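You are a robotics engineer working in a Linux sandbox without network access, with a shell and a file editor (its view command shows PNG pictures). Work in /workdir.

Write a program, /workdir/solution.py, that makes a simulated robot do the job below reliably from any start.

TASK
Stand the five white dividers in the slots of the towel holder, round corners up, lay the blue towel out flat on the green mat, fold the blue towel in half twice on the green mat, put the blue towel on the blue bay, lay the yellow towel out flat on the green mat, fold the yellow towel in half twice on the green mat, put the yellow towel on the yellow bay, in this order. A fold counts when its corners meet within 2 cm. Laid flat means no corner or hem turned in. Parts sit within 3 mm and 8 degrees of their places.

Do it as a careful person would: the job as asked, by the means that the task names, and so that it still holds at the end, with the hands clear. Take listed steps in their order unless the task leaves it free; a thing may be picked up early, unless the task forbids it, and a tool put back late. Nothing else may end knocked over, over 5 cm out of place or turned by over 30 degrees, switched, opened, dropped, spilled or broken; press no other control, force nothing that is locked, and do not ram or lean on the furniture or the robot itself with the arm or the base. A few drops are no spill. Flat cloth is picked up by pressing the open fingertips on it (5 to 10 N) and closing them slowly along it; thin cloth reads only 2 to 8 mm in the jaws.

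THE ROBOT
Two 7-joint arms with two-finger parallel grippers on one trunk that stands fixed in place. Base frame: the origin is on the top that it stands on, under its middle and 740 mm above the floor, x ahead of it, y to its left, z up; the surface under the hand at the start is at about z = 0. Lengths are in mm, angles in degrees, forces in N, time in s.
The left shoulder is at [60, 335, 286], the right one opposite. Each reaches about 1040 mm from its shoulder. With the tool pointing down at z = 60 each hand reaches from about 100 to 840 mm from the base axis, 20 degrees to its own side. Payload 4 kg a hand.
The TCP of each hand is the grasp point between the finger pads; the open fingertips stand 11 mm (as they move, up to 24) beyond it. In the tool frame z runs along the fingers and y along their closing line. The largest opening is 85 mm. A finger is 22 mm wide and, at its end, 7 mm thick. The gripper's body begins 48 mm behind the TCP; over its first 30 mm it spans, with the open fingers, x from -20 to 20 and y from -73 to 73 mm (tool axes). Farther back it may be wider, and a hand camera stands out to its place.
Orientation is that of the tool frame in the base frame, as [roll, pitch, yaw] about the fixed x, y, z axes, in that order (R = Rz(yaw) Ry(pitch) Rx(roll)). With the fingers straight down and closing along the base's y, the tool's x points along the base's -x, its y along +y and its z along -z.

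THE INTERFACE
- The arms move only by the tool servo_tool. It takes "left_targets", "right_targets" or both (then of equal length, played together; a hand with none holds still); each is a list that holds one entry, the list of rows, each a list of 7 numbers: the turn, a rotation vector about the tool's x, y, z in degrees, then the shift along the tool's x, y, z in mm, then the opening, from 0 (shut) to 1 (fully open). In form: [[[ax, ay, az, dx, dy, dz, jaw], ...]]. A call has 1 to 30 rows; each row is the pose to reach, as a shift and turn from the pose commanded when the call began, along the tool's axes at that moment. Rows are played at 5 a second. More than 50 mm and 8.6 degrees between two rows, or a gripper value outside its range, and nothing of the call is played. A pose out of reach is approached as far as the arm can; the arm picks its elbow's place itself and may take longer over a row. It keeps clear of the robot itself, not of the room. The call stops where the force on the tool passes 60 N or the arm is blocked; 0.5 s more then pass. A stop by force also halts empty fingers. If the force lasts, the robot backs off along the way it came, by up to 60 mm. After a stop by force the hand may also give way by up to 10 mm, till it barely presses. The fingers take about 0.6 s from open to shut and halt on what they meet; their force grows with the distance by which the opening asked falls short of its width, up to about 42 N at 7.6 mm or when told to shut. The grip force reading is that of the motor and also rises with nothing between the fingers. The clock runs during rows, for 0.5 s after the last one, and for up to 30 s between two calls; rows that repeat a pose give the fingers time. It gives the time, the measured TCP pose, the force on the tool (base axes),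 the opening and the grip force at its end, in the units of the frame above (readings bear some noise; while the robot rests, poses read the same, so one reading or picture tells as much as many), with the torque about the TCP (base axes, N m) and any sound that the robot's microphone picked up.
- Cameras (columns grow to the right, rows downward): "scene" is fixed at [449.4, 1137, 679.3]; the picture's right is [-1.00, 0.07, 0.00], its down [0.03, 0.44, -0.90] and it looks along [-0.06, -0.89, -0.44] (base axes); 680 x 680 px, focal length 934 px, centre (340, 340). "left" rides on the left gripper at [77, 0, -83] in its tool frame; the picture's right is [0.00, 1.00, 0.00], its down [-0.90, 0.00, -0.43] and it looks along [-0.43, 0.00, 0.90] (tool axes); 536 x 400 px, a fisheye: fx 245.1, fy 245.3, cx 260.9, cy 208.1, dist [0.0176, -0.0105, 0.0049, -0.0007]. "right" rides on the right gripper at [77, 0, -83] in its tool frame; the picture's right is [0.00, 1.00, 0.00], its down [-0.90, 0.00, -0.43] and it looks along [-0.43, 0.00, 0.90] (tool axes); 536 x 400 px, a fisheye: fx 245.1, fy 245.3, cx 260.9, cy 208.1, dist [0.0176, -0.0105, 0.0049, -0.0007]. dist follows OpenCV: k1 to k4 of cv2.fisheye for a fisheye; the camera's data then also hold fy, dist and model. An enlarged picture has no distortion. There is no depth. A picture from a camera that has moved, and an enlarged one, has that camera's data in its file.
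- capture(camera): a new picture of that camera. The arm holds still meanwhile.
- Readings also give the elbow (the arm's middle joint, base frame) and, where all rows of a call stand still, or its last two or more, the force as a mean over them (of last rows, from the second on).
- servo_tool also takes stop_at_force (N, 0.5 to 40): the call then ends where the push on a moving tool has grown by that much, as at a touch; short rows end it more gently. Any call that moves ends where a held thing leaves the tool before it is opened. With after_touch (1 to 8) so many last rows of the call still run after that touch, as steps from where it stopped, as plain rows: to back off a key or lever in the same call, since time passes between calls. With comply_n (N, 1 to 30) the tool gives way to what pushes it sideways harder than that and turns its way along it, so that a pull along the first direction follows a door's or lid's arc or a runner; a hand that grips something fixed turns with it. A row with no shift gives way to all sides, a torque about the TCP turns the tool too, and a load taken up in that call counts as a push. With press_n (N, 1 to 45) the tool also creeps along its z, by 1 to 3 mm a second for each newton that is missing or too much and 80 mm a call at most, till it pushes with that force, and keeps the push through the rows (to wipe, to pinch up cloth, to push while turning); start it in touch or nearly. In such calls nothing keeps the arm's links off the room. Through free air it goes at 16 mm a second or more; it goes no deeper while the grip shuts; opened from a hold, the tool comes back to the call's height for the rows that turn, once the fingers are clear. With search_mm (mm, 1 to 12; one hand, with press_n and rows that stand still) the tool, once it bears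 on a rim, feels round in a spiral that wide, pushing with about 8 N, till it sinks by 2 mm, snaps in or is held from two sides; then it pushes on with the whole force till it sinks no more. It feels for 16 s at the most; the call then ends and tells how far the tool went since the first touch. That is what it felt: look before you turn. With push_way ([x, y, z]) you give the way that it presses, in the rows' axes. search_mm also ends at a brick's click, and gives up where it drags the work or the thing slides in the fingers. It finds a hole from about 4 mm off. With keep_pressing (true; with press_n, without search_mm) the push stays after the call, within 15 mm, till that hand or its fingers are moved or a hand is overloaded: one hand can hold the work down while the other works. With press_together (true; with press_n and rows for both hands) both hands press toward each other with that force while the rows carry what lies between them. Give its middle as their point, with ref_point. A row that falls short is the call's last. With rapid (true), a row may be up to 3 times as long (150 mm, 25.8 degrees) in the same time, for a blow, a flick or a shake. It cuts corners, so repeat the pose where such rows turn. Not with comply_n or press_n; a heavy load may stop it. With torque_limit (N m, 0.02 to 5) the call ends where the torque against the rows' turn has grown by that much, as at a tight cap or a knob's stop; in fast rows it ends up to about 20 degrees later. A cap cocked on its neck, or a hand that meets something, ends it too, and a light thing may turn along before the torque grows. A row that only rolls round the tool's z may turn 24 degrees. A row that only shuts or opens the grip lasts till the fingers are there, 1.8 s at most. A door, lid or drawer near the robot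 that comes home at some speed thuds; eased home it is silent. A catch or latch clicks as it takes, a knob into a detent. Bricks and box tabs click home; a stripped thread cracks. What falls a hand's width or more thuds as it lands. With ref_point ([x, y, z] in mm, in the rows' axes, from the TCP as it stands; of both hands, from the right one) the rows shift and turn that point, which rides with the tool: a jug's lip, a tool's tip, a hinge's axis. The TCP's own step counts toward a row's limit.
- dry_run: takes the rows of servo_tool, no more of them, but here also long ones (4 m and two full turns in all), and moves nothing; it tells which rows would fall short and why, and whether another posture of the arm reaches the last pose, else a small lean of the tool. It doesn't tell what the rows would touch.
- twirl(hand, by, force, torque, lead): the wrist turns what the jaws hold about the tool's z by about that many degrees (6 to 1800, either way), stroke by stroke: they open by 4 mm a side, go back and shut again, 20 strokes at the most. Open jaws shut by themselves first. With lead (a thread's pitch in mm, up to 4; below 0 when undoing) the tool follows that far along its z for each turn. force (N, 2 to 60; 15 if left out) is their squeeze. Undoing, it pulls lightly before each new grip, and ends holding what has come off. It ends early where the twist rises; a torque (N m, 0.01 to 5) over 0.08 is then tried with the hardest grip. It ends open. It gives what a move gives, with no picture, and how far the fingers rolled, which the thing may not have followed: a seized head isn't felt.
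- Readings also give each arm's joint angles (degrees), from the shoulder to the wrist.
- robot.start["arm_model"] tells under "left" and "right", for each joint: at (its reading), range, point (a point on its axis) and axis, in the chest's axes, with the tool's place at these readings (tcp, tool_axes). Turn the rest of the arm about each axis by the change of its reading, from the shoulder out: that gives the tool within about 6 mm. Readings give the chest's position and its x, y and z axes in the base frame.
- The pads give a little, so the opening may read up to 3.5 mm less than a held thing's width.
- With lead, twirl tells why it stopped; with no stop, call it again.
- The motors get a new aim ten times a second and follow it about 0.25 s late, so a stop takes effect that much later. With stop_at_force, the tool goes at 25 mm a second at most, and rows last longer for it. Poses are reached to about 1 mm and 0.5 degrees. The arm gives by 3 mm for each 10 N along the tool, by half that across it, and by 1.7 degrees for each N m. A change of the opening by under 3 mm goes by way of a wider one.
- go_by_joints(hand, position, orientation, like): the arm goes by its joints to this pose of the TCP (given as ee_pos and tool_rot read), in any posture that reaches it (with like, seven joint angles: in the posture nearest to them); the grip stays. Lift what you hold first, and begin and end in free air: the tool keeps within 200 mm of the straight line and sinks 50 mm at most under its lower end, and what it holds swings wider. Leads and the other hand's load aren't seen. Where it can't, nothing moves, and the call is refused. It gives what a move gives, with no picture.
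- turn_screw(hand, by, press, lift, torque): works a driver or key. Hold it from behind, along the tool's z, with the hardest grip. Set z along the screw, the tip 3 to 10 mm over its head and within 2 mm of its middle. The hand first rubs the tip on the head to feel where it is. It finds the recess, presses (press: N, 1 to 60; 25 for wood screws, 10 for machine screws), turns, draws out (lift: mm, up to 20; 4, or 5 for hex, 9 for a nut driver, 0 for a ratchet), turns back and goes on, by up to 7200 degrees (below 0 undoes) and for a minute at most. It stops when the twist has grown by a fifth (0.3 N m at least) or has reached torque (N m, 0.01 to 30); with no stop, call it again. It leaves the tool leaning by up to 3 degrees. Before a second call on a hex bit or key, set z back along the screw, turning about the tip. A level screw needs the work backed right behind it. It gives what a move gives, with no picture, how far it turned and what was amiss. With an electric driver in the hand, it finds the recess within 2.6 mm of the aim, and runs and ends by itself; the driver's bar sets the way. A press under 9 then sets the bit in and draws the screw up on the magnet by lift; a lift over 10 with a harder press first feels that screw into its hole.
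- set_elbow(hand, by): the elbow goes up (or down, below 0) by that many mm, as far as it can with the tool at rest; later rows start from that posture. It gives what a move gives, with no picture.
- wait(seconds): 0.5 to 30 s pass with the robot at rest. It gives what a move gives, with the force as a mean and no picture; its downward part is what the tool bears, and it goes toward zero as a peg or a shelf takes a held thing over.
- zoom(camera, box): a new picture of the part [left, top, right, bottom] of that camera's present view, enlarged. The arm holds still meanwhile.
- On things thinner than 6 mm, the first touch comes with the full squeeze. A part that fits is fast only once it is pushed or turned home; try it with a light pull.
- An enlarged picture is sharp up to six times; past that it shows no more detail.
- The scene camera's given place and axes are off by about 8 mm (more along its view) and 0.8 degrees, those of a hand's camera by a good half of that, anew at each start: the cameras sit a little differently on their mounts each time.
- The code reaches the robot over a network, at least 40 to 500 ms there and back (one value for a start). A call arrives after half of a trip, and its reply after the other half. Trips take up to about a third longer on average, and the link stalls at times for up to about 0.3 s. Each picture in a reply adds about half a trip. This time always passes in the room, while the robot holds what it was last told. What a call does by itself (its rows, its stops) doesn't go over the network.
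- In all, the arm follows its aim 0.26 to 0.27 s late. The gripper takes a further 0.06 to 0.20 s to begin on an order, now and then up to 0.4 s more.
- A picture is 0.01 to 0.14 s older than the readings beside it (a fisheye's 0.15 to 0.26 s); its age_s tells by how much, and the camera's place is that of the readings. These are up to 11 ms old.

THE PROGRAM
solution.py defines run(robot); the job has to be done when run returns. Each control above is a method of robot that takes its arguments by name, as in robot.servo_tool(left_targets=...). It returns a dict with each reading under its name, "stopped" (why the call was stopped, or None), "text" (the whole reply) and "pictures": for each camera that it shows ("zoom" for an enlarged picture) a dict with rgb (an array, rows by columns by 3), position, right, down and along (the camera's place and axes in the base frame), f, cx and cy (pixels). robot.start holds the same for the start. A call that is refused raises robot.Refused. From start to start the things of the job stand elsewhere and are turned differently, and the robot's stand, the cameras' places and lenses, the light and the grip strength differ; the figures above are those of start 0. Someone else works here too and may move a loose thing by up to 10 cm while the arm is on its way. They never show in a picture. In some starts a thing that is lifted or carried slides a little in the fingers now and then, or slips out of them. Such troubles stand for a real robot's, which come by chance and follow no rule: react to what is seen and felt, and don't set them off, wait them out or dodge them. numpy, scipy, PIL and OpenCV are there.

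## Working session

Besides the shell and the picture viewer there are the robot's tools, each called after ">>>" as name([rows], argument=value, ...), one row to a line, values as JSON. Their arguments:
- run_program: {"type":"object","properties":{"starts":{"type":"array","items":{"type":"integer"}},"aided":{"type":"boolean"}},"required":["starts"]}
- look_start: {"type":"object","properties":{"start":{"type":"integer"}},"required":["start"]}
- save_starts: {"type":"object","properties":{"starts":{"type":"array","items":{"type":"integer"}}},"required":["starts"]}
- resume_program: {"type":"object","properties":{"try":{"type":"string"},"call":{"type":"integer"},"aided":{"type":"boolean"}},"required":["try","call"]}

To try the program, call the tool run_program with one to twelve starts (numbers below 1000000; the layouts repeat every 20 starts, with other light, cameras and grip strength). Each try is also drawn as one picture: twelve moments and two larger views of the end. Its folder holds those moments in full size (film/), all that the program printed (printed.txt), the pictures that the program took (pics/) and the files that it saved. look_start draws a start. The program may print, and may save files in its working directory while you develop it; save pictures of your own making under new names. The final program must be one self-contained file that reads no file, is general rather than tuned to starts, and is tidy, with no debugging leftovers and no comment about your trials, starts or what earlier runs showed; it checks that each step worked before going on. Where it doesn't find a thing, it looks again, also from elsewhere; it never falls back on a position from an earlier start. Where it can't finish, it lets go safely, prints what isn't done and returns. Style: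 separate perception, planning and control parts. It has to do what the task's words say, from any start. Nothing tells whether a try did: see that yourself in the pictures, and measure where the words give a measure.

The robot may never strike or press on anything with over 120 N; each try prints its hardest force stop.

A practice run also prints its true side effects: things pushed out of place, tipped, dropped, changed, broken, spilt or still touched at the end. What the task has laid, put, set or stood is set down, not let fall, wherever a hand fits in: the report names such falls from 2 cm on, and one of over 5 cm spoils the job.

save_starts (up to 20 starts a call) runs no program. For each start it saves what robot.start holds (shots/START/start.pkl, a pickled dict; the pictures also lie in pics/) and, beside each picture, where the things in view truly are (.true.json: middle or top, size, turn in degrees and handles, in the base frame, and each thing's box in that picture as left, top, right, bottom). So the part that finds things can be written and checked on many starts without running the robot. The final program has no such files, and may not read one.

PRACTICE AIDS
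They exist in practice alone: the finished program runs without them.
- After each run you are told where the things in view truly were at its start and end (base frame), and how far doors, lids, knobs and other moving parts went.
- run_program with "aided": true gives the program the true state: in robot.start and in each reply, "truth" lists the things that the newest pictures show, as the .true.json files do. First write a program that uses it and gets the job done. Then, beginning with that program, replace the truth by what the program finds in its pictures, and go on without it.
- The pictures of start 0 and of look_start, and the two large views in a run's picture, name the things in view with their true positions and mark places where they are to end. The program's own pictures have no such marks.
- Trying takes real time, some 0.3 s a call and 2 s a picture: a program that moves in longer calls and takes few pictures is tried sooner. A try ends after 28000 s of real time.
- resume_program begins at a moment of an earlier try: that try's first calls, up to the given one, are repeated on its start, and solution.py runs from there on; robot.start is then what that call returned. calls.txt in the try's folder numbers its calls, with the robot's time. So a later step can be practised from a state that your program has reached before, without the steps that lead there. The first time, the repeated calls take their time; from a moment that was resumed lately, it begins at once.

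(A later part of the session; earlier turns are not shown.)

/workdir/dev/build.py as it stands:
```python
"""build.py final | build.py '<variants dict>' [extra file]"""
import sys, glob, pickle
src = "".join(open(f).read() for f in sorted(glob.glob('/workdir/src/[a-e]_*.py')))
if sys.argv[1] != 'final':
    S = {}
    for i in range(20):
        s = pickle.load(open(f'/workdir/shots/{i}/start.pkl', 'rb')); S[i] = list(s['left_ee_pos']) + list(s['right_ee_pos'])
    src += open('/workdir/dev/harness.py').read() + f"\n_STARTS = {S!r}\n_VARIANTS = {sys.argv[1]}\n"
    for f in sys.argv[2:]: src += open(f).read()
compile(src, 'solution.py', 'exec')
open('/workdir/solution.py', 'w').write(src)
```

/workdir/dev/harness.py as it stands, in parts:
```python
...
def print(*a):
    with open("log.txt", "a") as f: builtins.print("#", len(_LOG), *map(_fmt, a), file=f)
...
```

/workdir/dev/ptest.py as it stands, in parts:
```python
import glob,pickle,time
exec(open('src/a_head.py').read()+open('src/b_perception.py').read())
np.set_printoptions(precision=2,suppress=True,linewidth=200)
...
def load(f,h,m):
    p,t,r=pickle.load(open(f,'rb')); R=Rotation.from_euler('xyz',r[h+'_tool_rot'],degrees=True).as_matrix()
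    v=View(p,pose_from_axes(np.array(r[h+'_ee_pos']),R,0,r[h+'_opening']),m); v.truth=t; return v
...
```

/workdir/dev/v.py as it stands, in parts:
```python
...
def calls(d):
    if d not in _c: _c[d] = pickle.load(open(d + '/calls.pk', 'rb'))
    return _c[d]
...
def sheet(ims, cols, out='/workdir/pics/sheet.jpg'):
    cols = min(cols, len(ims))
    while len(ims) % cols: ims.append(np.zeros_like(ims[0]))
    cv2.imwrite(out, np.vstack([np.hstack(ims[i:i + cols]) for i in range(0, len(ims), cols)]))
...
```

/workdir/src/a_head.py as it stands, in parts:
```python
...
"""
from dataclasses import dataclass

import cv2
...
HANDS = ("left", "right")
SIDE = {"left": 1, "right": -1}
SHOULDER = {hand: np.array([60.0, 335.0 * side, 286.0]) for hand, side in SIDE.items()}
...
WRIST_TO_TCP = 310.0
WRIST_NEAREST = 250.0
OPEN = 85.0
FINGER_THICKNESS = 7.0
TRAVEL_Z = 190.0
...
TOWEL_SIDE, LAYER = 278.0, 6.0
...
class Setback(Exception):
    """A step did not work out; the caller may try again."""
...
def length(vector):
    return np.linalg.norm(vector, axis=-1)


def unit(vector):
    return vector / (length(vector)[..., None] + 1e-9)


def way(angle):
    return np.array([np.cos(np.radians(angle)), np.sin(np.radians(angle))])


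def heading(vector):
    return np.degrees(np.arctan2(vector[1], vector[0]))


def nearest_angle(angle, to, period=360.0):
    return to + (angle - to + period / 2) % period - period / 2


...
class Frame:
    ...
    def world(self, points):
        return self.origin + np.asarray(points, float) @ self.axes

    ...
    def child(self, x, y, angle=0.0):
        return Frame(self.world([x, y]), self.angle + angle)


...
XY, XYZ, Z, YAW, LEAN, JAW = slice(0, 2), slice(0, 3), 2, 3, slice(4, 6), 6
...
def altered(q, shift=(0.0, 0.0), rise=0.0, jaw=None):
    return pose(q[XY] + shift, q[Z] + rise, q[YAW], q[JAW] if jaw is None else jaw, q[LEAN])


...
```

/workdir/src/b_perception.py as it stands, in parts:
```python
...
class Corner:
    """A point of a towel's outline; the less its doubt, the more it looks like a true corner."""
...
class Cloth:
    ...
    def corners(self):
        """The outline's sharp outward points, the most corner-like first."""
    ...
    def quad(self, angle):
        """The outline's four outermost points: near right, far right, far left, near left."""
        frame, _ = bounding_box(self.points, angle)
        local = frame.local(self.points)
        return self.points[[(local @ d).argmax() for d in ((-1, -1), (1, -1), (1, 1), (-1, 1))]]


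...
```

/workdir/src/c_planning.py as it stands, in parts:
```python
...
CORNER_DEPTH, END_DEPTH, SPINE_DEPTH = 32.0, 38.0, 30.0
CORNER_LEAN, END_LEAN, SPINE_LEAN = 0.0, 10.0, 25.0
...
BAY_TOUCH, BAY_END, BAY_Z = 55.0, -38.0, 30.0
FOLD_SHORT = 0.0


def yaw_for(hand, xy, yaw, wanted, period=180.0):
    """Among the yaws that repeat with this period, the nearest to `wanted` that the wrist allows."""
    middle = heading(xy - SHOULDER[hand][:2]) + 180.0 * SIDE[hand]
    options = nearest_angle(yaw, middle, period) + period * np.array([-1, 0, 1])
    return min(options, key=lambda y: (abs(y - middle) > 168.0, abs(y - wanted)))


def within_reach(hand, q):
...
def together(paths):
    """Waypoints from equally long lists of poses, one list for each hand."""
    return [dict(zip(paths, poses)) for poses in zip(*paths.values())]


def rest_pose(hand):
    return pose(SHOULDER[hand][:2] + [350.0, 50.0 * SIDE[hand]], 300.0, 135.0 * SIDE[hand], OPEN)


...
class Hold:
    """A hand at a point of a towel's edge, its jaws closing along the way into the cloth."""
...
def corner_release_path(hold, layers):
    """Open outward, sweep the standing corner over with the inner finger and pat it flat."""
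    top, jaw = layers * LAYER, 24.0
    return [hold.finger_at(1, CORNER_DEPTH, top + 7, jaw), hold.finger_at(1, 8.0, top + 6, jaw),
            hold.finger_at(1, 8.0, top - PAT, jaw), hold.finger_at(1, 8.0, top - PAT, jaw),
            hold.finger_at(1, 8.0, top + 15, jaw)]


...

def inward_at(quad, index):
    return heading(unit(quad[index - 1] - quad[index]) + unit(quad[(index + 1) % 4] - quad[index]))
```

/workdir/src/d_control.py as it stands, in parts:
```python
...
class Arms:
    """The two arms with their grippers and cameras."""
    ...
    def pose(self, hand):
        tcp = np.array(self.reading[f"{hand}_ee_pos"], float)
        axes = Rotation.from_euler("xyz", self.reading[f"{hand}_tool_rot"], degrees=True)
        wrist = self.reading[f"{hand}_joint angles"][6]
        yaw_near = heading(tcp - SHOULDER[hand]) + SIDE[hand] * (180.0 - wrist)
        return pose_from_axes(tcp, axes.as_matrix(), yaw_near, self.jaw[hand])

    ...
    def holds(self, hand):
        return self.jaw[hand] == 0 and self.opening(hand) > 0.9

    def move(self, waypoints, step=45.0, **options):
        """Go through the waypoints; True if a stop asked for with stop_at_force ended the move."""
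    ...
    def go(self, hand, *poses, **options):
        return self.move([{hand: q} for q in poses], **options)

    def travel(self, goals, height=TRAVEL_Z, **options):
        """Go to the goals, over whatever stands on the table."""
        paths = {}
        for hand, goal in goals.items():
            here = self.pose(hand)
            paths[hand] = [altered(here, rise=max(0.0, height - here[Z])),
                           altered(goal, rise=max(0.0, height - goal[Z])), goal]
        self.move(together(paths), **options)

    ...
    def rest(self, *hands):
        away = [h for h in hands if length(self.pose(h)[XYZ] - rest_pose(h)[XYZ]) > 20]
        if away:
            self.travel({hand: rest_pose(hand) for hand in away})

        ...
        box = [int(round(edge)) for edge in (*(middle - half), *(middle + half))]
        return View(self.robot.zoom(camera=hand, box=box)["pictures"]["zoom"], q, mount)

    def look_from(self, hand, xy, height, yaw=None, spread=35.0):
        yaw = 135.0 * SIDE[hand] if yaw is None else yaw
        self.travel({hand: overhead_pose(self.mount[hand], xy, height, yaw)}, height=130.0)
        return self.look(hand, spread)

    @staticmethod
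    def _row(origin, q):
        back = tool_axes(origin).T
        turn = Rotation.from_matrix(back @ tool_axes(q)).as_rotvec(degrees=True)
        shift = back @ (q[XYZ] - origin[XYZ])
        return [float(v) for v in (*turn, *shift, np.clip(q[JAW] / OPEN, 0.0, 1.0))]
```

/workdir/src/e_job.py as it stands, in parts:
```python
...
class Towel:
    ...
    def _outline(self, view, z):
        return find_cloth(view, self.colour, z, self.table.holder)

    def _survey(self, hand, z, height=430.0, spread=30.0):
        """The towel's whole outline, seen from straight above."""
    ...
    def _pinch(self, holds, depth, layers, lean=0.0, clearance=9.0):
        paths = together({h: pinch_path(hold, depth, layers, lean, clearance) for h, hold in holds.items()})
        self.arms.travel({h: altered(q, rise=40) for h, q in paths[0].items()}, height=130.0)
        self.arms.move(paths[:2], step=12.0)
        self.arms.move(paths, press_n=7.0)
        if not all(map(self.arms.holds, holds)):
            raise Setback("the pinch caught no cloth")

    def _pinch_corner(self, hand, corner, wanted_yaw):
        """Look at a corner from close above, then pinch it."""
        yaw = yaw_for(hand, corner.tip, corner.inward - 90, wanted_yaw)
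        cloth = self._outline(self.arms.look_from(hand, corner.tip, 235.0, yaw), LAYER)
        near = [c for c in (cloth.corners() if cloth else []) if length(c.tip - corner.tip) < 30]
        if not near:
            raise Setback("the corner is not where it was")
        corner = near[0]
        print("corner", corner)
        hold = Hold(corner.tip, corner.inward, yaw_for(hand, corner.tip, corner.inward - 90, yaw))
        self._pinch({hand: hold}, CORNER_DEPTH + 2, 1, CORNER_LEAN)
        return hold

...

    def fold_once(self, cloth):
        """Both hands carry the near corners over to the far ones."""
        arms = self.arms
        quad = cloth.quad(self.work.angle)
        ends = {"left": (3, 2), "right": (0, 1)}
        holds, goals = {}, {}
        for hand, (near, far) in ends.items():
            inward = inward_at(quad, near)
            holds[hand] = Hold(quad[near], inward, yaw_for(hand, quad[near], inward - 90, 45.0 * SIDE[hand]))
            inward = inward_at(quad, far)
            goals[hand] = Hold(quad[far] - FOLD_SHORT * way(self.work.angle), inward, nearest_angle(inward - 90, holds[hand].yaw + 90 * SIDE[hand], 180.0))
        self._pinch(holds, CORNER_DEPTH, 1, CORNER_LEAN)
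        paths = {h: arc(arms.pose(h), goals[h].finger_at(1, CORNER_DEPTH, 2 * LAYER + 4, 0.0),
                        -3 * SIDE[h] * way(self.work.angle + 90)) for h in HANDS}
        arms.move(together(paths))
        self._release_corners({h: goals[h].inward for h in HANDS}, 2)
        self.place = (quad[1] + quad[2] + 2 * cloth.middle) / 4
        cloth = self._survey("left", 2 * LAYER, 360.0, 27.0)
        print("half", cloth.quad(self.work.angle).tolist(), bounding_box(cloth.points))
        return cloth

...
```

```bash
cd /workdir && python3 dev/tw.py - - two_corners && python3 dev/v.py pics 13:0,1:spread 300 5
```

```text
== start 0
# 0 variant 0 {'SLOTS': (), 'COLOURS': ('blue',)}
# 56 corner [[363.3 235.7] 129.4 1.4]
# 63 NOTE spread/_take_two_corners/look_from/travel [right hand out of reach, approached as far as the arm can: row 8 (row 8: the arm would meet the other arm; short by 15.0 mm and 2.0 degrees)]
# 63 CRASH Traceback (most recent call last):
  File "solution.py", line 1086, in run
  File "solution.py", line 1046, in run
  File "solution.py", line 965, in spread
  File "solution.py", line 917, in _take_two_corners
    cloth = self._outline(arms.look_from("right", work.world([20, -90]), 400.0, work.angle - 180), LAYER)
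  File "solution.py", line 702, in look_from
  File "solution.py", line 674, in travel
  File "solution.py", line 661, in move
<run_path>.Setback: the right hand fell short of its goal
# 63 real 104.0
== start 1
# 0 variant 1 {'SLOTS': (), 'COLOURS': ('yellow',)}
# 56 corner [[565.2 239.4] 131.4 1.7]
# 63 NOTE spread/_take_two_corners/look_from/travel [right hand out of reach, approached as far as the arm can: row 9 (row 9: the arm would meet the other arm; short by 17.0 mm and 2.0 degrees)]
# 63 CRASH Traceback (most recent call last):
  File "solution.py", line 1086, in run
  File "solution.py", line 1046, in run
  File "solution.py", line 965, in spread
  File "solution.py", line 917, in _take_two_corners
    cloth = self._outline(arms.look_from("right", work.world([20, -90]), 400.0, work.angle - 180), LAYER)
  File "solution.py", line 702, in look_from
  File "solution.py", line 674, in travel
  File "solution.py", line 661, in move
<run_path>.Setback: the right hand fell short of its goal
# 63 real 111.2
10 tiles
```

View /workdir/pics/sheet.jpg

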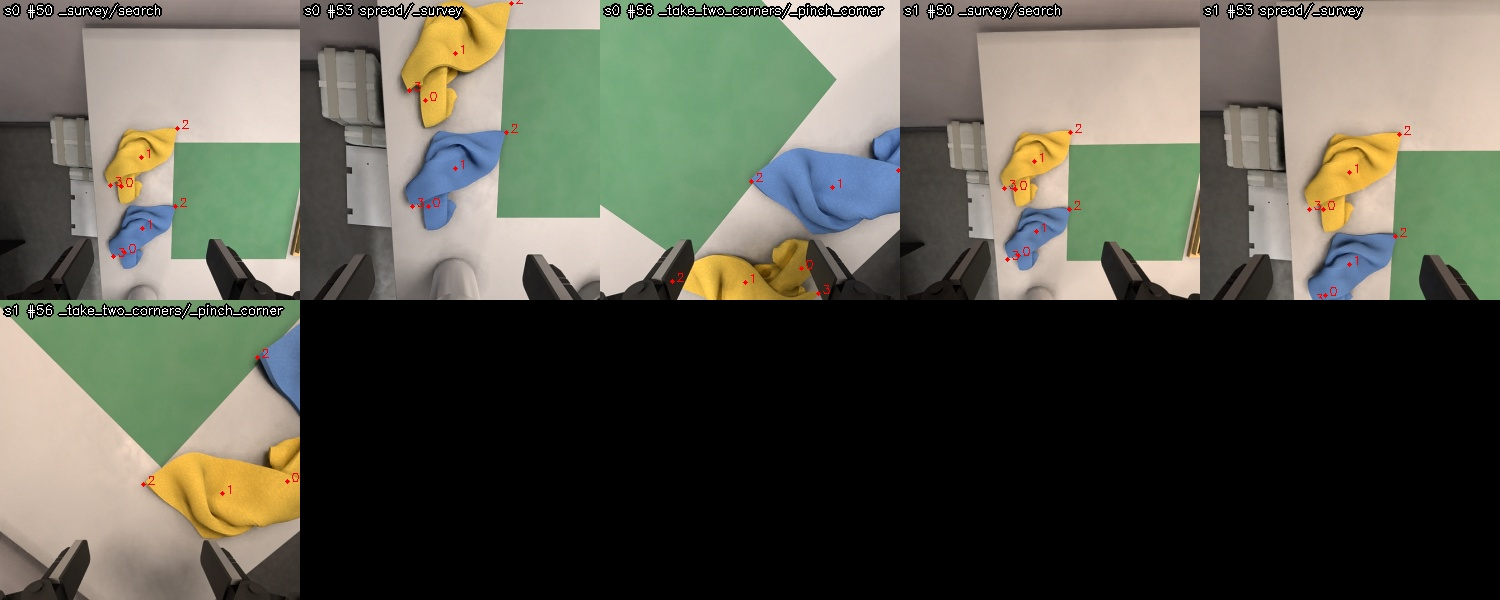

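```bash
cd /workdir && ls runs/013_start0/film; python3 - <<'EOF'
import cv2,glob,numpy as np
ims=[]
for s in (0,1):
    f=sorted(glob.glob(f'runs/013_start{s}/film/*'))
    for x in f[-4:]:
        im=cv2.imread(x); print(x,im.shape); ims.append(cv2.resize(im,(400,int(400*im.shape[0]/im.shape[1]))))
h=max(i.shape[0] for i in ims); ims=[np.pad(i,((0,h-i.shape[0]),(0,0),(0,0))) for i in ims]
cv2.imwrite('pics/sheet.jpg',np.vstack([np.hstack(ims[:4]),np.hstack(ims[4:])]))
EOF
```

```text
00_0s.png
01_13s.png
02_18s.png
03_36s.png
04_47s.png
05_54s.png
06_65s.png
07_72s.png
08_86s.png
09_99s.png
10_106s.png
11_112s.png
runs/013_start0/film/08_86s.png (400, 640, 3)
runs/013_start0/film/09_99s.png (400, 640, 3)
runs/013_start0/film/10_106s.png (400, 640, 3)
runs/013_start0/film/11_112s.png (400, 640, 3)
runs/013_start1/film/08_90s.png (400, 640, 3)
runs/013_start1/film/09_105s.png (400, 640, 3)
runs/013_start1/film/10_112s.png (400, 640, 3)
runs/013_start1/film/11_119s.png (400, 640, 3)
```

View /workdir/runs/013_start1/film.png

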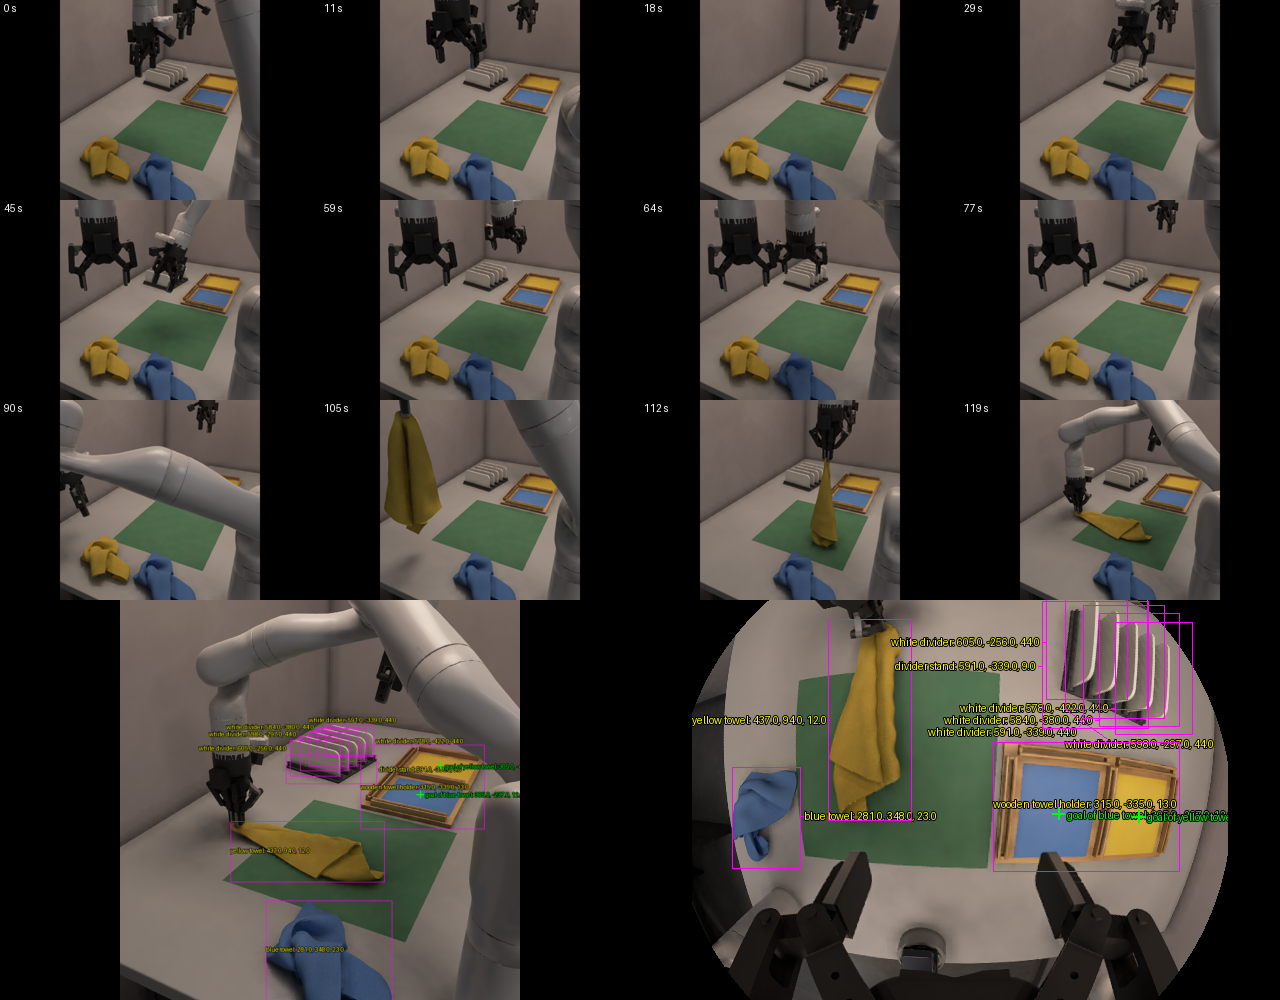

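```bash
cd /workdir && python3 - <<'EOF'
import pickle, numpy as np
np.set_printoptions(precision=0, suppress=True, linewidth=250)
for s in (0,1):
    log,st=pickle.load(open(f'/workdir/runs/013_start{s}/calls.pk','rb'))
    for n,(name,where,kw,r) in enumerate(log,1):
        if name=='servo_tool' and (n>46 or s==0 and n<26): print(n,where[-30:],np.array(r['left_ee_pos']),'el',np.array(r['left_elbow']),np.array(r['left_joint angles']),r['left_opening'],'R',np.array(r['right_ee_pos']),np.array(r['right_elbow']))
print(st['arm_model']['left'])
EOF
```

```text
1 __init__/travel [441. 377. 398.] el [124. 350. 700.] [-11.  10.  -5.  79.   1.  91.  97.] 85.1 R [ 439. -376.  397.] [ 125. -381.  697.]
6 __init__ [366. 321. 341.] el [ 58. 332. 706.] [-10.  -0.  -7. 100.  -4.  80.  93.] 85.1 R [ 409. -384.  301.] [ 109. -365.  705.]
9 __init__ [412.  33. 184.] el [185. 299. 687.] [ 17.  18. -19. 118. -13.  23.  37.] 85.1 R [ 410. -386.  300.] [ 111. -369.  699.]
12 __init__ [267.  82. 345.] el [ 49. 350. 706.] [ 43.  -2. -14. 103.   8.  74. -60.] 85.1 R [ 411. -386.  299.] [ 115. -369.  702.]
15 __init__ [474.  83. 219.] el [173. 227. 678.] [ 45.  22.  -4. 106.  40.  49. -95.] 85.1 R [ 410. -385.  299.] [ 110. -363.  704.]
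18 __init__ [369. 148. 293.] el [157. 224. 682.] [  49.   20.    5.   90.   16.   88. -137.] 85.1 R [ 410. -384.  300.] [ 112. -367.  702.]
21 __init__ [362. -69. 277.] el [189. 108. 616.] [  61.   38.   -1.   62.   15.   94. -133.] 85.1 R [ 410. -386.  300.] [ 112. -367.  702.]
24 __init__/rest/travel [412. 385. 298.] el [110. 406. 698.] [-51.  13. -52.  99.  11.  73.  42.] 85.1 R [ 410. -386.  300.] [ 112. -367.  702.]
25 __init__ [409. 385. 302.] el [106. 402. 700.] [-52.  12. -52.  99.  10.  74.  43.] 85.1 R [ 362. -199.  342.] [  77. -344.  708.]
47 spread/_survey/rest/travel [411. 384. 300.] el [112. 402. 696.] [-51.  13. -51.  99.  10.  73.  42.] 85.1 R [ 411. -384.  300.] [ 110. -370.  702.]
48 survey/search/look_from/travel [387. 302. 352.] el [  6. 267. 696.] [-55. -10. -49. 105. -10.  69.   8.] 85.1 R [ 411. -384.  300.] [ 109. -370.  701.]
51 pread/_survey/look_from/travel [231. 338. 333.] el [-102.  167.  637.] [-47. -33. -15. 123. -16.  79.  35.] 85.1 R [ 411. -384.  300.] [ 108. -372.  701.]
54 _pinch_corner/look_from/travel [404. 268. 136.] el [251. 427. 647.] [-25.  31. -38. 110.  11.  54. 122.] 85.1 R [ 411. -384.  300.] [ 112. -371.  701.]
57 rs/_pinch_corner/_pinch/travel [354. 246.  68.] el [257. 353. 655.] [ -5.  28. -27. 130.  28.  27.  96.] 42.8 R [ 411. -384.  300.] [ 112. -371.  701.]
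58 o_corners/_pinch_corner/_pinch [356. 244.  29.] el [296. 329. 634.] [  2.  34. -19. 132.  35.  19.  90.] 42.8 R [ 411. -384.  300.] [ 112. -371.  701.]
59 o_corners/_pinch_corner/_pinch [343. 261.  28.] el [285. 330. 640.] [  1.  33. -16. 136.  37.  15.  90.] 3.3 R [ 411. -384.  300.] [ 112. -371.  701.]
60 ke_two_corners/_hang_and_trail [284. 335. 466.] el [-14. 278. 695.] [-41. -12. -28.  86.  -5. 105. 153.] 3.3 R [ 411. -384.  300.] [ 111. -371.  702.]
61 ke_two_corners/_hang_and_trail [422.  82. 221.] el [119.  63. 607.] [-105.  -40. -106.   94.  -39.   77.   94.] 3.3 R [ 411. -384.  300.] [ 109. -370.  704.]
62 ke_two_corners/_hang_and_trail [621.  79.  36.] el [328.  42. 441.] [-135.  -68. -122.   65.  -55.   74.   98.] 3.3 R [ 411. -384.  300.] [ 109. -370.  704.]
63 e_two_corners/look_from/travel [620.  80.  36.] el [325.  41. 442.] [-135.  -68. -122.   65.  -55.   73.   98.] 3.3 R [358. -87. 306.] [ 100. -311.  705.]
47 spread/_survey/rest/travel [411. 385. 300.] el [112. 444. 689.] [-61.  18. -68.  98.  17.  75.  35.] 85.4 R [ 410. -384.  300.] [ 110. -392.  697.]
48 survey/search/look_from/travel [386. 302. 351.] el [ 15. 215. 692.] [-73. -16. -58. 105. -18.  71.  18.] 85.4 R [ 410. -384.  300.] [ 110. -392.  697.]
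51 pread/_survey/look_from/travel [434. 340. 333.] el [ 60. 362. 705.] [-74.   5. -76. 102.   6.  64.  -4.] 85.4 R [ 410. -384.  300.] [ 109. -388.  700.]
54 _pinch_corner/look_from/travel [602. 273. 137.] el [402. 514. 445.] [-27.  69. -78.  67.  52.  90. 100.] 85.4 R [ 410. -384.  300.] [ 110. -385.  700.]
57 rs/_pinch_corner/_pinch/travel [559. 249.  70.] el [401. 506. 466.] [-26.  66. -72.  91.  65.  73.  82.] 43.0 R [ 410. -384.  300.] [ 110. -385.  700.]
58 o_corners/_pinch_corner/_pinch [556. 249.  27.] el [407. 503. 446.] [-25.  68. -68.  93.  68.  69.  79.] 43.4 R [ 410. -384.  300.] [ 110. -385.  700.]
59 o_corners/_pinch_corner/_pinch [545. 264.  28.] el [397. 518. 451.] [-28.  68. -68.  96.  68.  67.  79.] 4.2 R [ 410. -384.  300.] [ 110. -385.  700.]
60 ke_two_corners/_hang_and_trail [488. 337. 462.] el [235. 469. 644.] [-36.  32. -79.  55.  35. 114. 113.] 4.2 R [ 410. -384.  300.] [ 110. -385.  700.]
61 ke_two_corners/_hang_and_trail [322.  82. 306.] el [ 42. 200. 684.] [ -88.  -18. -112.   96.  -16.   78.   69.] 4.2 R [ 410. -384.  300.] [ 110. -385.  700.]
62 ke_two_corners/_hang_and_trail [615.  81.  35.] el [328.  66. 472.] [-138.  -63. -134.   67.  -44.   67.   94.] 4.2 R [ 410. -384.  300.] [ 110. -385.  700.]
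63 e_two_corners/look_from/travel [614.  81.  36.] el [330.  64. 474.] [-138.  -63. -134.   67.  -44.   67.   94.] 4.2 R [342. -48. 302.] [ 114. -299.  700.]
{'at': [-4.63, 20.94, -40.09, 95.09, 14.26, 69.19, 141.3], 'range': [[-175.0, 175.0], [-126.0, 126.0], [-175.0, 175.0], [2.0, 145.0], [-175.0, 175.0], [-117.0, 117.0], [-175.0, 175.0]], 'point': [[60.0, 330.0, -128.3], [59.6, 335.4, 0.0], [134.0, 347.8, 196.5], [205.5, 348.7, 394.5], [354.1, 221.7, 321.9], [431.3, 159.6, 284.3], [431.2, 159.5, 116.8]], 'axis': [[0.0, 0.0, -1.0], [-0.0807, 0.9967, 0.0], [0.3562, 0.0288, 0.934], [0.5377, 0.8111, -0.2301], [0.7295, -0.5844, -0.3553], [0.6252, 0.7804, 0.0001], [0.0001, 0.0, -1.0]], 'slides': [False, False, False, False, False, False, False], 'tcp': [431.2, 159.5, -25.2], 'tool_axes': [[-1.0, 0.0, -0.0001], [0.0, 1.0, 0.0], [0.0001, 0.0, -1.0]]}
```

```bash
cd /workdir && cat > dev/x_post.py <<'EOF'
def _custom_run(robot):
    arms = Arms(robot)
    def show(tag, h):
        r = arms.reading; print(tag, h[0], r["clock"], arms.pose(h)[:4], "el", r[f"{h}_elbow"], "j", [int(j) for j in r[f"{h}_joint angles"]])
    def reset(h):
        r = arms.reading; j = list(r[f"{h}_joint angles"])
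        like = [-float(heading(arms.pose(h)[XY] - SHOULDER[h][:2])), 20.0, 0.0, j[3], 0.0, j[5], j[6]]
        try:
            arms.reading = robot.go_by_joints(hand=h, position=list(r[f"{h}_ee_pos"]), orientation=list(r[f"{h}_tool_rot"]), like=like)
        except robot.Refused as e: print("refused", e)
        show("reset", h)
    for h in HANDS:
        s = SIDE[h]
        arms.rest(*HANDS); show("rest", h); reset(h)
        arms.go(h, pose((600, 273 * s), 137, 45 * s, 85)); show("out", h)
        arms.reading = robot.set_elbow(hand=h, by=200); show("elbow", h)
        arms.go(h, pose((284, 335 * s), 466, 45 * s, 85)); show("in", h)
        arms.go(h, pose((200, 80 * s), 450, 90 * s, 85)); show("start", h)
        arms.go(h, pose((620, 80 * s), 150, 90 * s, 85)); show("trail", h)
        arms.reading = robot.set_elbow(hand=h, by=200); show("elbow", h)
        arms.rest(*HANDS); show("rest", h); reset(h)
        arms.go(h, pose((345, 261 * s), 150, 45 * s, 85), pose((380, 150 * s), 466, 45 * s, 85)); show("in2", h)
        arms.go(h, pose((230, -20 * s), 450, 110 * s, 85)); show("start2", h)
        arms.go(h, pose((600, 130 * s), 150, 110 * s, 85)); show("trail2", h)
        arms.go(h, pose((330, 170 * s), 340, 105 * s, 85)); show("hang", h)
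        arms.go(h, pose((200, 170 * s), 310, 105 * s, 85)); show("hang", h)
        arms.go(h, pose((490, 170 * s), 130, 135 * s, 85)); show("laid", h)
        arms.rest(*HANDS); show("rest", h); reset(h)
EOF
python3 dev/build.py '{}' dev/x_post.py
```

```text
(no output)
```

>>> run_program(starts=[0], aided=true)

```text
start 0: the program ran to its end; ended at 108 s after 35 calls; force stops 0; side effects: none; picture: runs/014_start0/film.png
truly, at the start (base frame, mm): white divider middle [599.0, -442.0, 44.0], turned 18.0 degrees; white divider middle [586.0, -402.0, 44.0], turned 18.0 degrees; white divider middle [573.0, -362.0, 44.0], turned 18.0 degrees; white divider middle [560.0, -322.0, 44.0], turned 18.0 degrees; white divider middle [547.0, -282.0, 44.0], turned 18.0 degrees; blue towel middle [281.0, 348.0, 23.0], its own corners [[221.0, 386.0, 3.0], [297.0, 330.0, 4.0], [364.0, 234.0, 12.0], [226.0, 411.0, 38.0]], 27% lying open; green mat top [365.0, 60.0, 0.0], turned -90.0 degrees; blue bay top [305.0, -237.0, 12.0], turned -90.0 degrees; yellow towel middle [481.0, 348.0, 23.0], its own corners [[421.0, 386.0, 3.0], [497.0, 330.0, 4.0], [566.0, 236.0, 12.0], [426.0, 409.0, 37.0]], 27% lying open; yellow bay top [305.0, -433.0, 12.0], turned -90.0 degrees; divider stand middle [573.0, -362.0, 9.0], turned 18.0 degrees; wooden towel holder middle [315.0, -335.0, 13.0], turned -90.0 degrees
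truly, at the end (base frame, mm): white divider middle [599.0, -442.0, 44.0], turned 18.0 degrees; white divider middle [586.0, -402.0, 44.0], turned 18.0 degrees; white divider middle [573.0, -362.0, 44.0], turned 18.0 degrees; white divider middle [560.0, -322.0, 44.0], turned 18.0 degrees; white divider middle [547.0, -282.0, 44.0], turned 18.0 degrees; blue towel middle [281.0, 348.0, 23.0], its own corners [[221.0, 386.0, 3.0], [297.0, 330.0, 4.0], [364.0, 234.0, 12.0], [226.0, 411.0, 38.0]], 27% lying open; green mat top [365.0, 60.0, 0.0], turned -90.0 degrees; blue bay top [305.0, -237.0, 12.0], turned -90.0 degrees; yellow towel middle [481.0, 348.0, 23.0], its own corners [[421.0, 386.0, 3.0], [497.0, 330.0, 4.0], [566.0, 236.0, 12.0], [426.0, 409.0, 37.0]], 27% lying open; yellow bay top [305.0, -433.0, 12.0], turned -90.0 degrees; wooden towel holder middle [315.0, -335.0, 13.0], turned -90.0 degrees; divider stand middle [573.0, -362.0, 9.0], turned 18.0 degrees
```

```bash
cd /workdir && cut -c1-200 runs/014*/log.txt
```

```text
# 0 variant 0 {}
# 1 rest l 4.7 [408.5 384.6 300.5 135.0] el [109.5 344.8 701.8] j [-9 7 0 99 0 73 54]
# 2 reset l 5.7 [408.6 384.5 300.7 134.9] el [109.5 344.8 701.8] j [-9 7 0 99 0 73 54]
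# 3 out l 9.0 [601.2 272.5 137.0 44.9] el [341.7 357.2 598.9] j [-4 42 -18 79 14 60 118]
# 4 NOTE _custom_run [left hand out of reach, approached as far as the arm can: row 1]
# 4 elbow l 10.3 [601.1 272.9 137.3 45.0] el [334.9 330.5 603.1] j [0 41 -9 79 7 59 123]
# 5 in l 13.4 [281.4 335.9 466.2 45.0] el [-25.5 317.4 693.9] j [-12 -11 -7 87 -1 104 139]
# 6 start l 15.8 [202.6 77.9 449.8 90.0] el [-41.1 256.3 685.3] j [-39 -16 -72 81 -15 104 54]
# 7 trail l 19.7 [620.6 78.9 154.6 90.3] el [305.2 67.6 503.3] j [-136 -58 -122 58 -46 83 92]
# 8 NOTE _custom_run [left hand out of reach, approached as far as the arm can: row 1]
# 8 elbow l 22.2 [620.9 79.3 155.3 90.3] el [336.8 170.5 561.1] j [-153 -48 -168 59 -9 72 73]
# 9 rest l 25.9 [411.6 386.3 296.5 134.7] el [134.1 264.8 694.8] j [-148 -12 -125 99 -10 73 70]
# 10 reset l 33.4 [412.2 385.7 296.3 134.7] el [117.6 337.9 703.8] j [-2 7 7 100 0 71 55]
# 11 in2 l 38.3 [380.1 152.5 466.9 45.0] el [124.3 319.3 701.3] j [16 9 -15 67 2 103 103]
# 12 start2 l 41.1 [228.8 -21.9 449.4 110.1] el [114.9 266.2 697.5] j [54 11 -12 67 2 101 3]
# 13 trail2 l 45.0 [601.8 127.4 151.7 110.1] el [335.5 238.4 589.2] j [19 43 -2 70 1 66 48]
# 14 hang l 48.2 [330.8 175.2 337.7 104.8] el [65.5 333.5 707.0] j [21 0 -7 100 0 78 45]
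# 15 hang l 49.5 [199.8 169.9 311.8 104.8] el [-21.6 379.5 694.4] j [27 -13 -16 116 -3 76 33]
# 16 laid l 52.6 [487.3 169.6 130.8 135.2] el [266.7 263.3 645.0] j [19 31 -2 99 1 49 22]
# 17 rest l 55.9 [412.1 383.9 298.8 135.3] el [117.2 342.4 703.7] j [-5 7 4 99 0 72 54]
# 18 reset l 57.1 [412.4 383.6 298.8 135.2] el [117.2 342.4 703.7] j [-5 7 4 99 0 72 54]
# 18 rest r 57.1 [409.5 -385.8 300.7 -134.8] el [110.9 -364.4 700.7] j [-29 8 -22 99 3 72 50]
# 19 reset r 59.4 [409.3 -386.0 300.2 -134.8] el [113.4 -341.5 702.6] j [-4 7 6 100 -1 72 55]
# 20 out r 62.7 [599.7 -271.9 137.9 -45.1] el [339.7 -345.4 602.7] j [-1 41 -14 79 10 60 120]
# 21 NOTE _custom_run [right hand out of reach, approached as far as the arm can: row 1]
# 21 elbow r 63.7 [599.7 -272.1 137.6 -45.1] el [338.4 -347.3 603.6] j [-1 41 -14 79 10 60 120]
# 22 in r 66.8 [283.6 -336.0 465.6 -45.0] el [-23.1 -312.3 697.1] j [-15 -11 -9 86 -2 104 140]
# 23 start r 69.3 [198.9 -79.5 448.6 -89.8] el [-54.7 -247.1 682.8] j [-40 -19 -68 82 -18 104 58]
# 24 trail r 72.7 [621.1 -80.9 152.0 -90.3] el [311.0 -66.7 504.0] j [-136 -58 -121 58 -47 83 93]
# 25 NOTE _custom_run [right hand out of reach, approached as far as the arm can: row 1]
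# 25 elbow r 75.1 [621.8 -81.1 152.9 -90.3] el [333.2 -167.0 559.1] j [-151 -49 -165 59 -11 72 75]
# 26 rest r 78.2 [410.9 -388.3 301.3 -134.9] el [132.8 -268.0 694.8] j [-147 -12 -124 98 -10 74 70]
# 27 reset r 85.7 [410.4 -388.4 300.8 -135.1] el [114.3 -335.0 704.7] j [0 7 11 100 -1 72 56]
# 28 in2 r 90.4 [380.7 -147.9 464.9 -44.6] el [123.2 -315.3 698.5] j [17 9 -15 67 2 103 103]
# 29 start2 r 93.0 [229.9 18.1 450.6 -110.3] el [112.8 -269.7 697.2] j [53 11 -14 67 2 101 3]
# 30 trail2 r 96.9 [599.5 -129.7 149.5 -110.1] el [335.5 -248.3 590.1] j [17 43 -4 71 3 65 47]
# 31 hang r 99.3 [331.3 -169.0 342.2 -105.0] el [66.8 -332.5 709.2] j [21 1 -8 99 0 80 44]
# 32 hang r 101.7 [200.6 -169.9 309.9 -104.9] el [-19.3 -377.4 696.8] j [26 -12 -16 116 -3 76 33]
# 33 laid r 104.2 [489.8 -170.9 127.7 -134.9] el [274.3 -265.1 640.2] j [17 31 -4 99 2 49 22]
# 34 rest r 106.8 [409.4 -386.0 301.5 -134.8] el [106.1 -343.9 702.1] j [-7 7 2 99 0 72 54]
# 35 reset r 107.8 [410.3 -385.5 301.4 -134.9] el [115.8 -337.1 703.3] j [-3 7 7 100 -1 72 55]
# 35 real 55.8
```

```bash
cd /workdir && python3 - <<'EOF'
p='src/d_control.py'; s=open(p).read()
s=s.replace('''        paths = {}
        for hand, goal in goals.items():
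            here = self.pose(hand)
''','''        paths = {}
        for hand, goal in goals.items():
            self._untwist(hand)
            here = self.pose(hand)
''')
s=s.replace('''    @staticmethod
    def _row(''','''    def _untwist(self, hand):
        """Bring an elbow that has wandered sideways back over its arm, if the hand is free."""
        joints, q = self.reading[f"{hand}_joint angles"], self.pose(hand)
        if abs(joints[2]) < 30 or q[Z] < TRAVEL_Z or self.holds(hand):
            return
        azimuth = float(heading(q[XYZ] - SHOULDER[hand]))
        with suppress(self.robot.Refused):
            self.reading = self.robot.go_by_joints(
                hand=hand, position=list(self.reading[f"{hand}_ee_pos"]),
                orientation=list(self.reading[f"{hand}_tool_rot"]),
                like=[-azimuth, 20.0, 0.0, joints[3], 0.0, joints[5], joints[6]])

    @staticmethod
    def _row(''')
open(p,'w').write(s)
p='src/a_head.py'; s=open(p).read()
s=s.replace("from dataclasses import dataclass\n","from contextlib import suppress\nfrom dataclasses import dataclass\nfrom itertools import permutations\n")
open(p,'w').write(s)
p='src/c_planning.py'; s=open(p).read()
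s=s.replace("[350.0, 50.0 * SIDE[hand]], 300.0,","[400.0, 50.0 * SIDE[hand]], 270.0,")
s=s.replace('''def inward_at(quad''','''def ends_edge(corner, other_end):
    """+1 or -1 by the side the cloth lies on if an edge can run from a corner to a place, else 0."""
    spread = nearest_angle(corner.inward - heading(other_end - corner.tip), 0.0)
    return int(np.sign(spread)) if corner.doubt < 3.6 and 22 < abs(spread) < 68 else 0


def neighbouring_corners(cloth, ahead):
    """Two free corners of one edge that lie side by side for the hands, or None."""
    pairs = []
    for left, right in permutations(cloth.corners(), 2):
        edge = left.tip - right.tip
        askew = abs(nearest_angle(heading(edge) - ahead - 90, 0.0))
        if (askew < 55 and -40 < length(edge) - TOWEL_SIDE < 15
                and ends_edge(left, right.tip) * ends_edge(right, left.tip) < 0):
            pairs.append((left.doubt + right.doubt + askew / 30, {"left": left, "right": right}))
    return min(pairs, key=lambda pair: pair[0])[1] if pairs else None


def corner_next_to(cloth, held, ahead):
    """A free corner next to the one in the left hand that the right hand can get at, or None."""
    for corner in cloth.corners():
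        edge = held - corner.tip
        askew = abs(nearest_angle(heading(edge) - ahead - 90, 0.0))
        print("side", corner, length(edge), askew, nearest_angle(corner.inward - heading(edge), 0))
        if askew < 62 and -58 < length(edge) - TOWEL_SIDE < -2 and ends_edge(corner, held):
            return corner
    return None


def rim_beside_tail(cloth, held):
    """A point of the rim well off the diagonal that runs from the held corner to the far one."""
    index = length(cloth.points - held).argmax() + RIM_OFF
    before, here, after = cloth.points.take(index + np.array([-14, 0, 14]), axis=0, mode="wrap")
    return Corner(here, heading(after - before) + 90, np.inf)


def hold_on(hand, corner, wanted_yaw, period=180.0):
    return Hold(corner.tip, corner.inward, yaw_for(hand, corner.tip, corner.inward - 90, wanted_yaw, period))


def inward_at(quad''')
s=s.replace("FOLD_SHORT = 0.0\n","FOLD_SHORT = 0.0\nRIM_OFF = 90\nFORCE_RIM = False\nTRAIL_YAW = 90.0\n")
s=s.replace('''    options = nearest_angle(yaw, middle, period) + period * np.array([-1, 0, 1])
    return min(options, key=lambda y: (abs(y - middle) > 168.0, abs(y - wanted)))
''','''    options = nearest_angle(yaw, middle, period) + period * np.array([-1, 0, 1])
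    best = min(options, key=lambda y: (max(abs(y - middle), WRIST_RANGE), abs(y - wanted)))
    return np.clip(best, middle - WRIST_RANGE, middle + WRIST_RANGE)
''')
open(p,'w').write(s)
p='src/a_head.py'; s=open(p).read()
s=s.replace("WRIST_NEAREST = 250.0\n","WRIST_NEAREST = 250.0\nWRIST_RANGE = 166.0\n")
open(p,'w').write(s)

p='src/e_job.py'; s=open(p).read()
a=s.index("    def _pinch_corner("); b=s.index("    def fold_once(")
s=s[:a]+'''    def _pinch_corner(self, hand, corner, wanted_yaw, period=180.0):
        """Look at a corner from close above, then pinch it."""
        yaw = hold_on(hand, corner, wanted_yaw, period).yaw
        cloth = self._outline(self.arms.look_from(hand, corner.tip, 235.0, yaw), LAYER)
        near = [c for c in (cloth.corners() if cloth else []) if length(c.tip - corner.tip) < 30]
        if not near:
            raise Setback("the corner is not where it was")
        print("corner", near[0])
        self._pinch({hand: hold_on(hand, near[0], yaw, period)}, CORNER_DEPTH + 2, 1, CORNER_LEAN)

    def _hang_and_trail(self, cloth):
        """Let the towel hang from the left hand, then trail it down on the mat as a kite."""
        arms, track = self.arms, self.work.child(0.0, -20.0, 22.0)
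        here, clear = arms.pose("left"), TOWEL_SIDE * np.sqrt(2) + 60
        yaw = track.angle + TRAIL_YAW
        start = pose(track.world([-160, 0]), clear, yaw, 0.0)
        arms.go("left", altered(here, rise=40), pose((here[XY] + cloth.middle) / 2, 230.0, here[YAW], 0.0),
                pose((here[XY] + track.origin) / 2, clear + 10, here[YAW], 0.0), *[start] * 5, step=30.0)
        arms.go("left", pose(track.world([-130, 0]), clear - 65, yaw, 0.0),
                pose(track.world([245, 0]), 35.0, yaw, 0.0), step=25.0)

    def _trailed(self):
        view = self.arms.look_from("right", self.work.world([20, -90]), 340.0, self.work.angle - 160, 38.0)
        cloth = self._outline(view, LAYER)
        if not cloth:
            raise Setback("the trailed towel is not in view")
        self.place = cloth.middle
        return cloth, corner_next_to(cloth, self.arms.pose("left")[XY], self.work.angle)

    def _take_corner_after_corner(self, cloth):
        """Trailing frees a second corner; if it stays hidden, laying the towel askew does."""
        arms = self.arms
        self._pinch_corner("left", cloth.corners()[0], 90.0, 360.0)
        self._hang_and_trail(cloth)
        cloth, corner = self._trailed()
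        if not corner or FORCE_RIM:
            rim = rim_beside_tail(cloth, arms.pose("left")[XY])
            print("rim", rim)
            self._pinch({"right": hold_on("right", rim, -180.0)}, CORNER_DEPTH, 1)
            self._lay_down(self.work.child(15.0, 25.0, 25.0), 80.0)
            arms.go("right", *[altered(arms.pose("right"), rise=8, jaw=40.0)] * 2)
            cloth, corner = self._trailed()
        if not corner:
            raise Setback("no second corner came free")
        self._pinch_corner("right", corner, heading(arms.pose("left")[XY] - corner.tip) - 250)

    def _lay_down(self, track, splay):
        """Lift what both hands hold, draw it taut and trail the towel down along a track."""
        arms = self.arms
        now = {h: arms.pose(h) for h in HANDS}
        edge = now["left"][XY] - now["right"][XY]
        turn = nearest_angle(track.angle + 90 - heading(edge), 0.0)
        square = {h: nearest_angle(track.angle + 90, now[h][YAW] + turn, 180.0) for h in HANDS}

        def across(x, z, width, share=1 / 3):
            yaws = {h: square[h] + SIDE[h] * splay * share if splay < 60 else now[h][YAW] + turn for h in HANDS}
            return {h: pose(track.world([x, SIDE[h] * width / 2]), z, yaws[h], 0.0) for h in HANDS}

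        slack = max(length(edge) - 30, 205.0)
        middle = (now["left"][XY] + now["right"][XY]) / 2
        raised = {h: pose(middle + unit(edge) * SIDE[h] * slack / 2, 200.0, now[h][YAW], 0.0) for h in HANDS}
        arms.move([{h: altered(now[h], rise=25) for h in HANDS}, raised] + [across(-60, 340, slack)] * 3, step=25.0)
        taut = arms.move([across(-60, 340, slack + 70)], step=2.0, stop_at_force=2.0)
        width = length(arms.pose("left")[XY] - arms.pose("right")[XY]) - 3
        print("width", length(edge), width, taut, [arms.pose(h)[YAW] for h in HANDS])
        arms.move([across(-180, 310, width)] * 5, step=25.0)
        arms.move([across(-120, 245, width), across(82, 70, width, 0.45)], step=20.0)
        arms.move([across(112, 34, width, 1.0)], step=10.0)
        self.place = track.origin

    def _release_corners(self, inwards, layers):
        paths = {}
        for hand, inward in inwards.items():
            q = self.arms.pose(hand)
            paths[hand] = corner_release_path(Hold(q[XY] - CORNER_DEPTH * way(inward), inward, q[YAW]), layers)
        self.arms.move(together(paths), step=6.0)

    def spread(self):
        cloth = self._survey("left", 2 * LAYER)
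        for _ in range(3):
            pair = neighbouring_corners(cloth, self.work.angle)
            if pair:
                along = heading(pair["left"].tip - pair["right"].tip) - 90
                self._pinch({h: hold_on(h, pair[h], along + 90 * SIDE[h]) for h in HANDS}, CORNER_DEPTH, 1)
            else:
                self._take_corner_after_corner(cloth)
            self._lay_down(self.work, 45.0)
            self._release_corners({h: self.work.angle + 180 + 45 * SIDE[h] for h in HANDS}, 1)
            cloth = self._survey("left", LAYER)
            print("flat", cloth.quad(self.work.angle).tolist(), cloth.area ** .5, [round(c.doubt, 1) for c in cloth.corners()])
            if cloth.area ** .5 > 272: break
        return cloth

'''+s[b:]
open(p,'w').write(s)
EOF
python3 dev/build.py '{"all":{"SLOTS":(),"COLOURS":("blue",)}, 1:{"COLOURS":("yellow",)}, 2:{"FORCE_RIM":True}, 5:{"FORCE_RIM":True,"COLOURS":("yellow",)}}'
```

```text
(no output)
```

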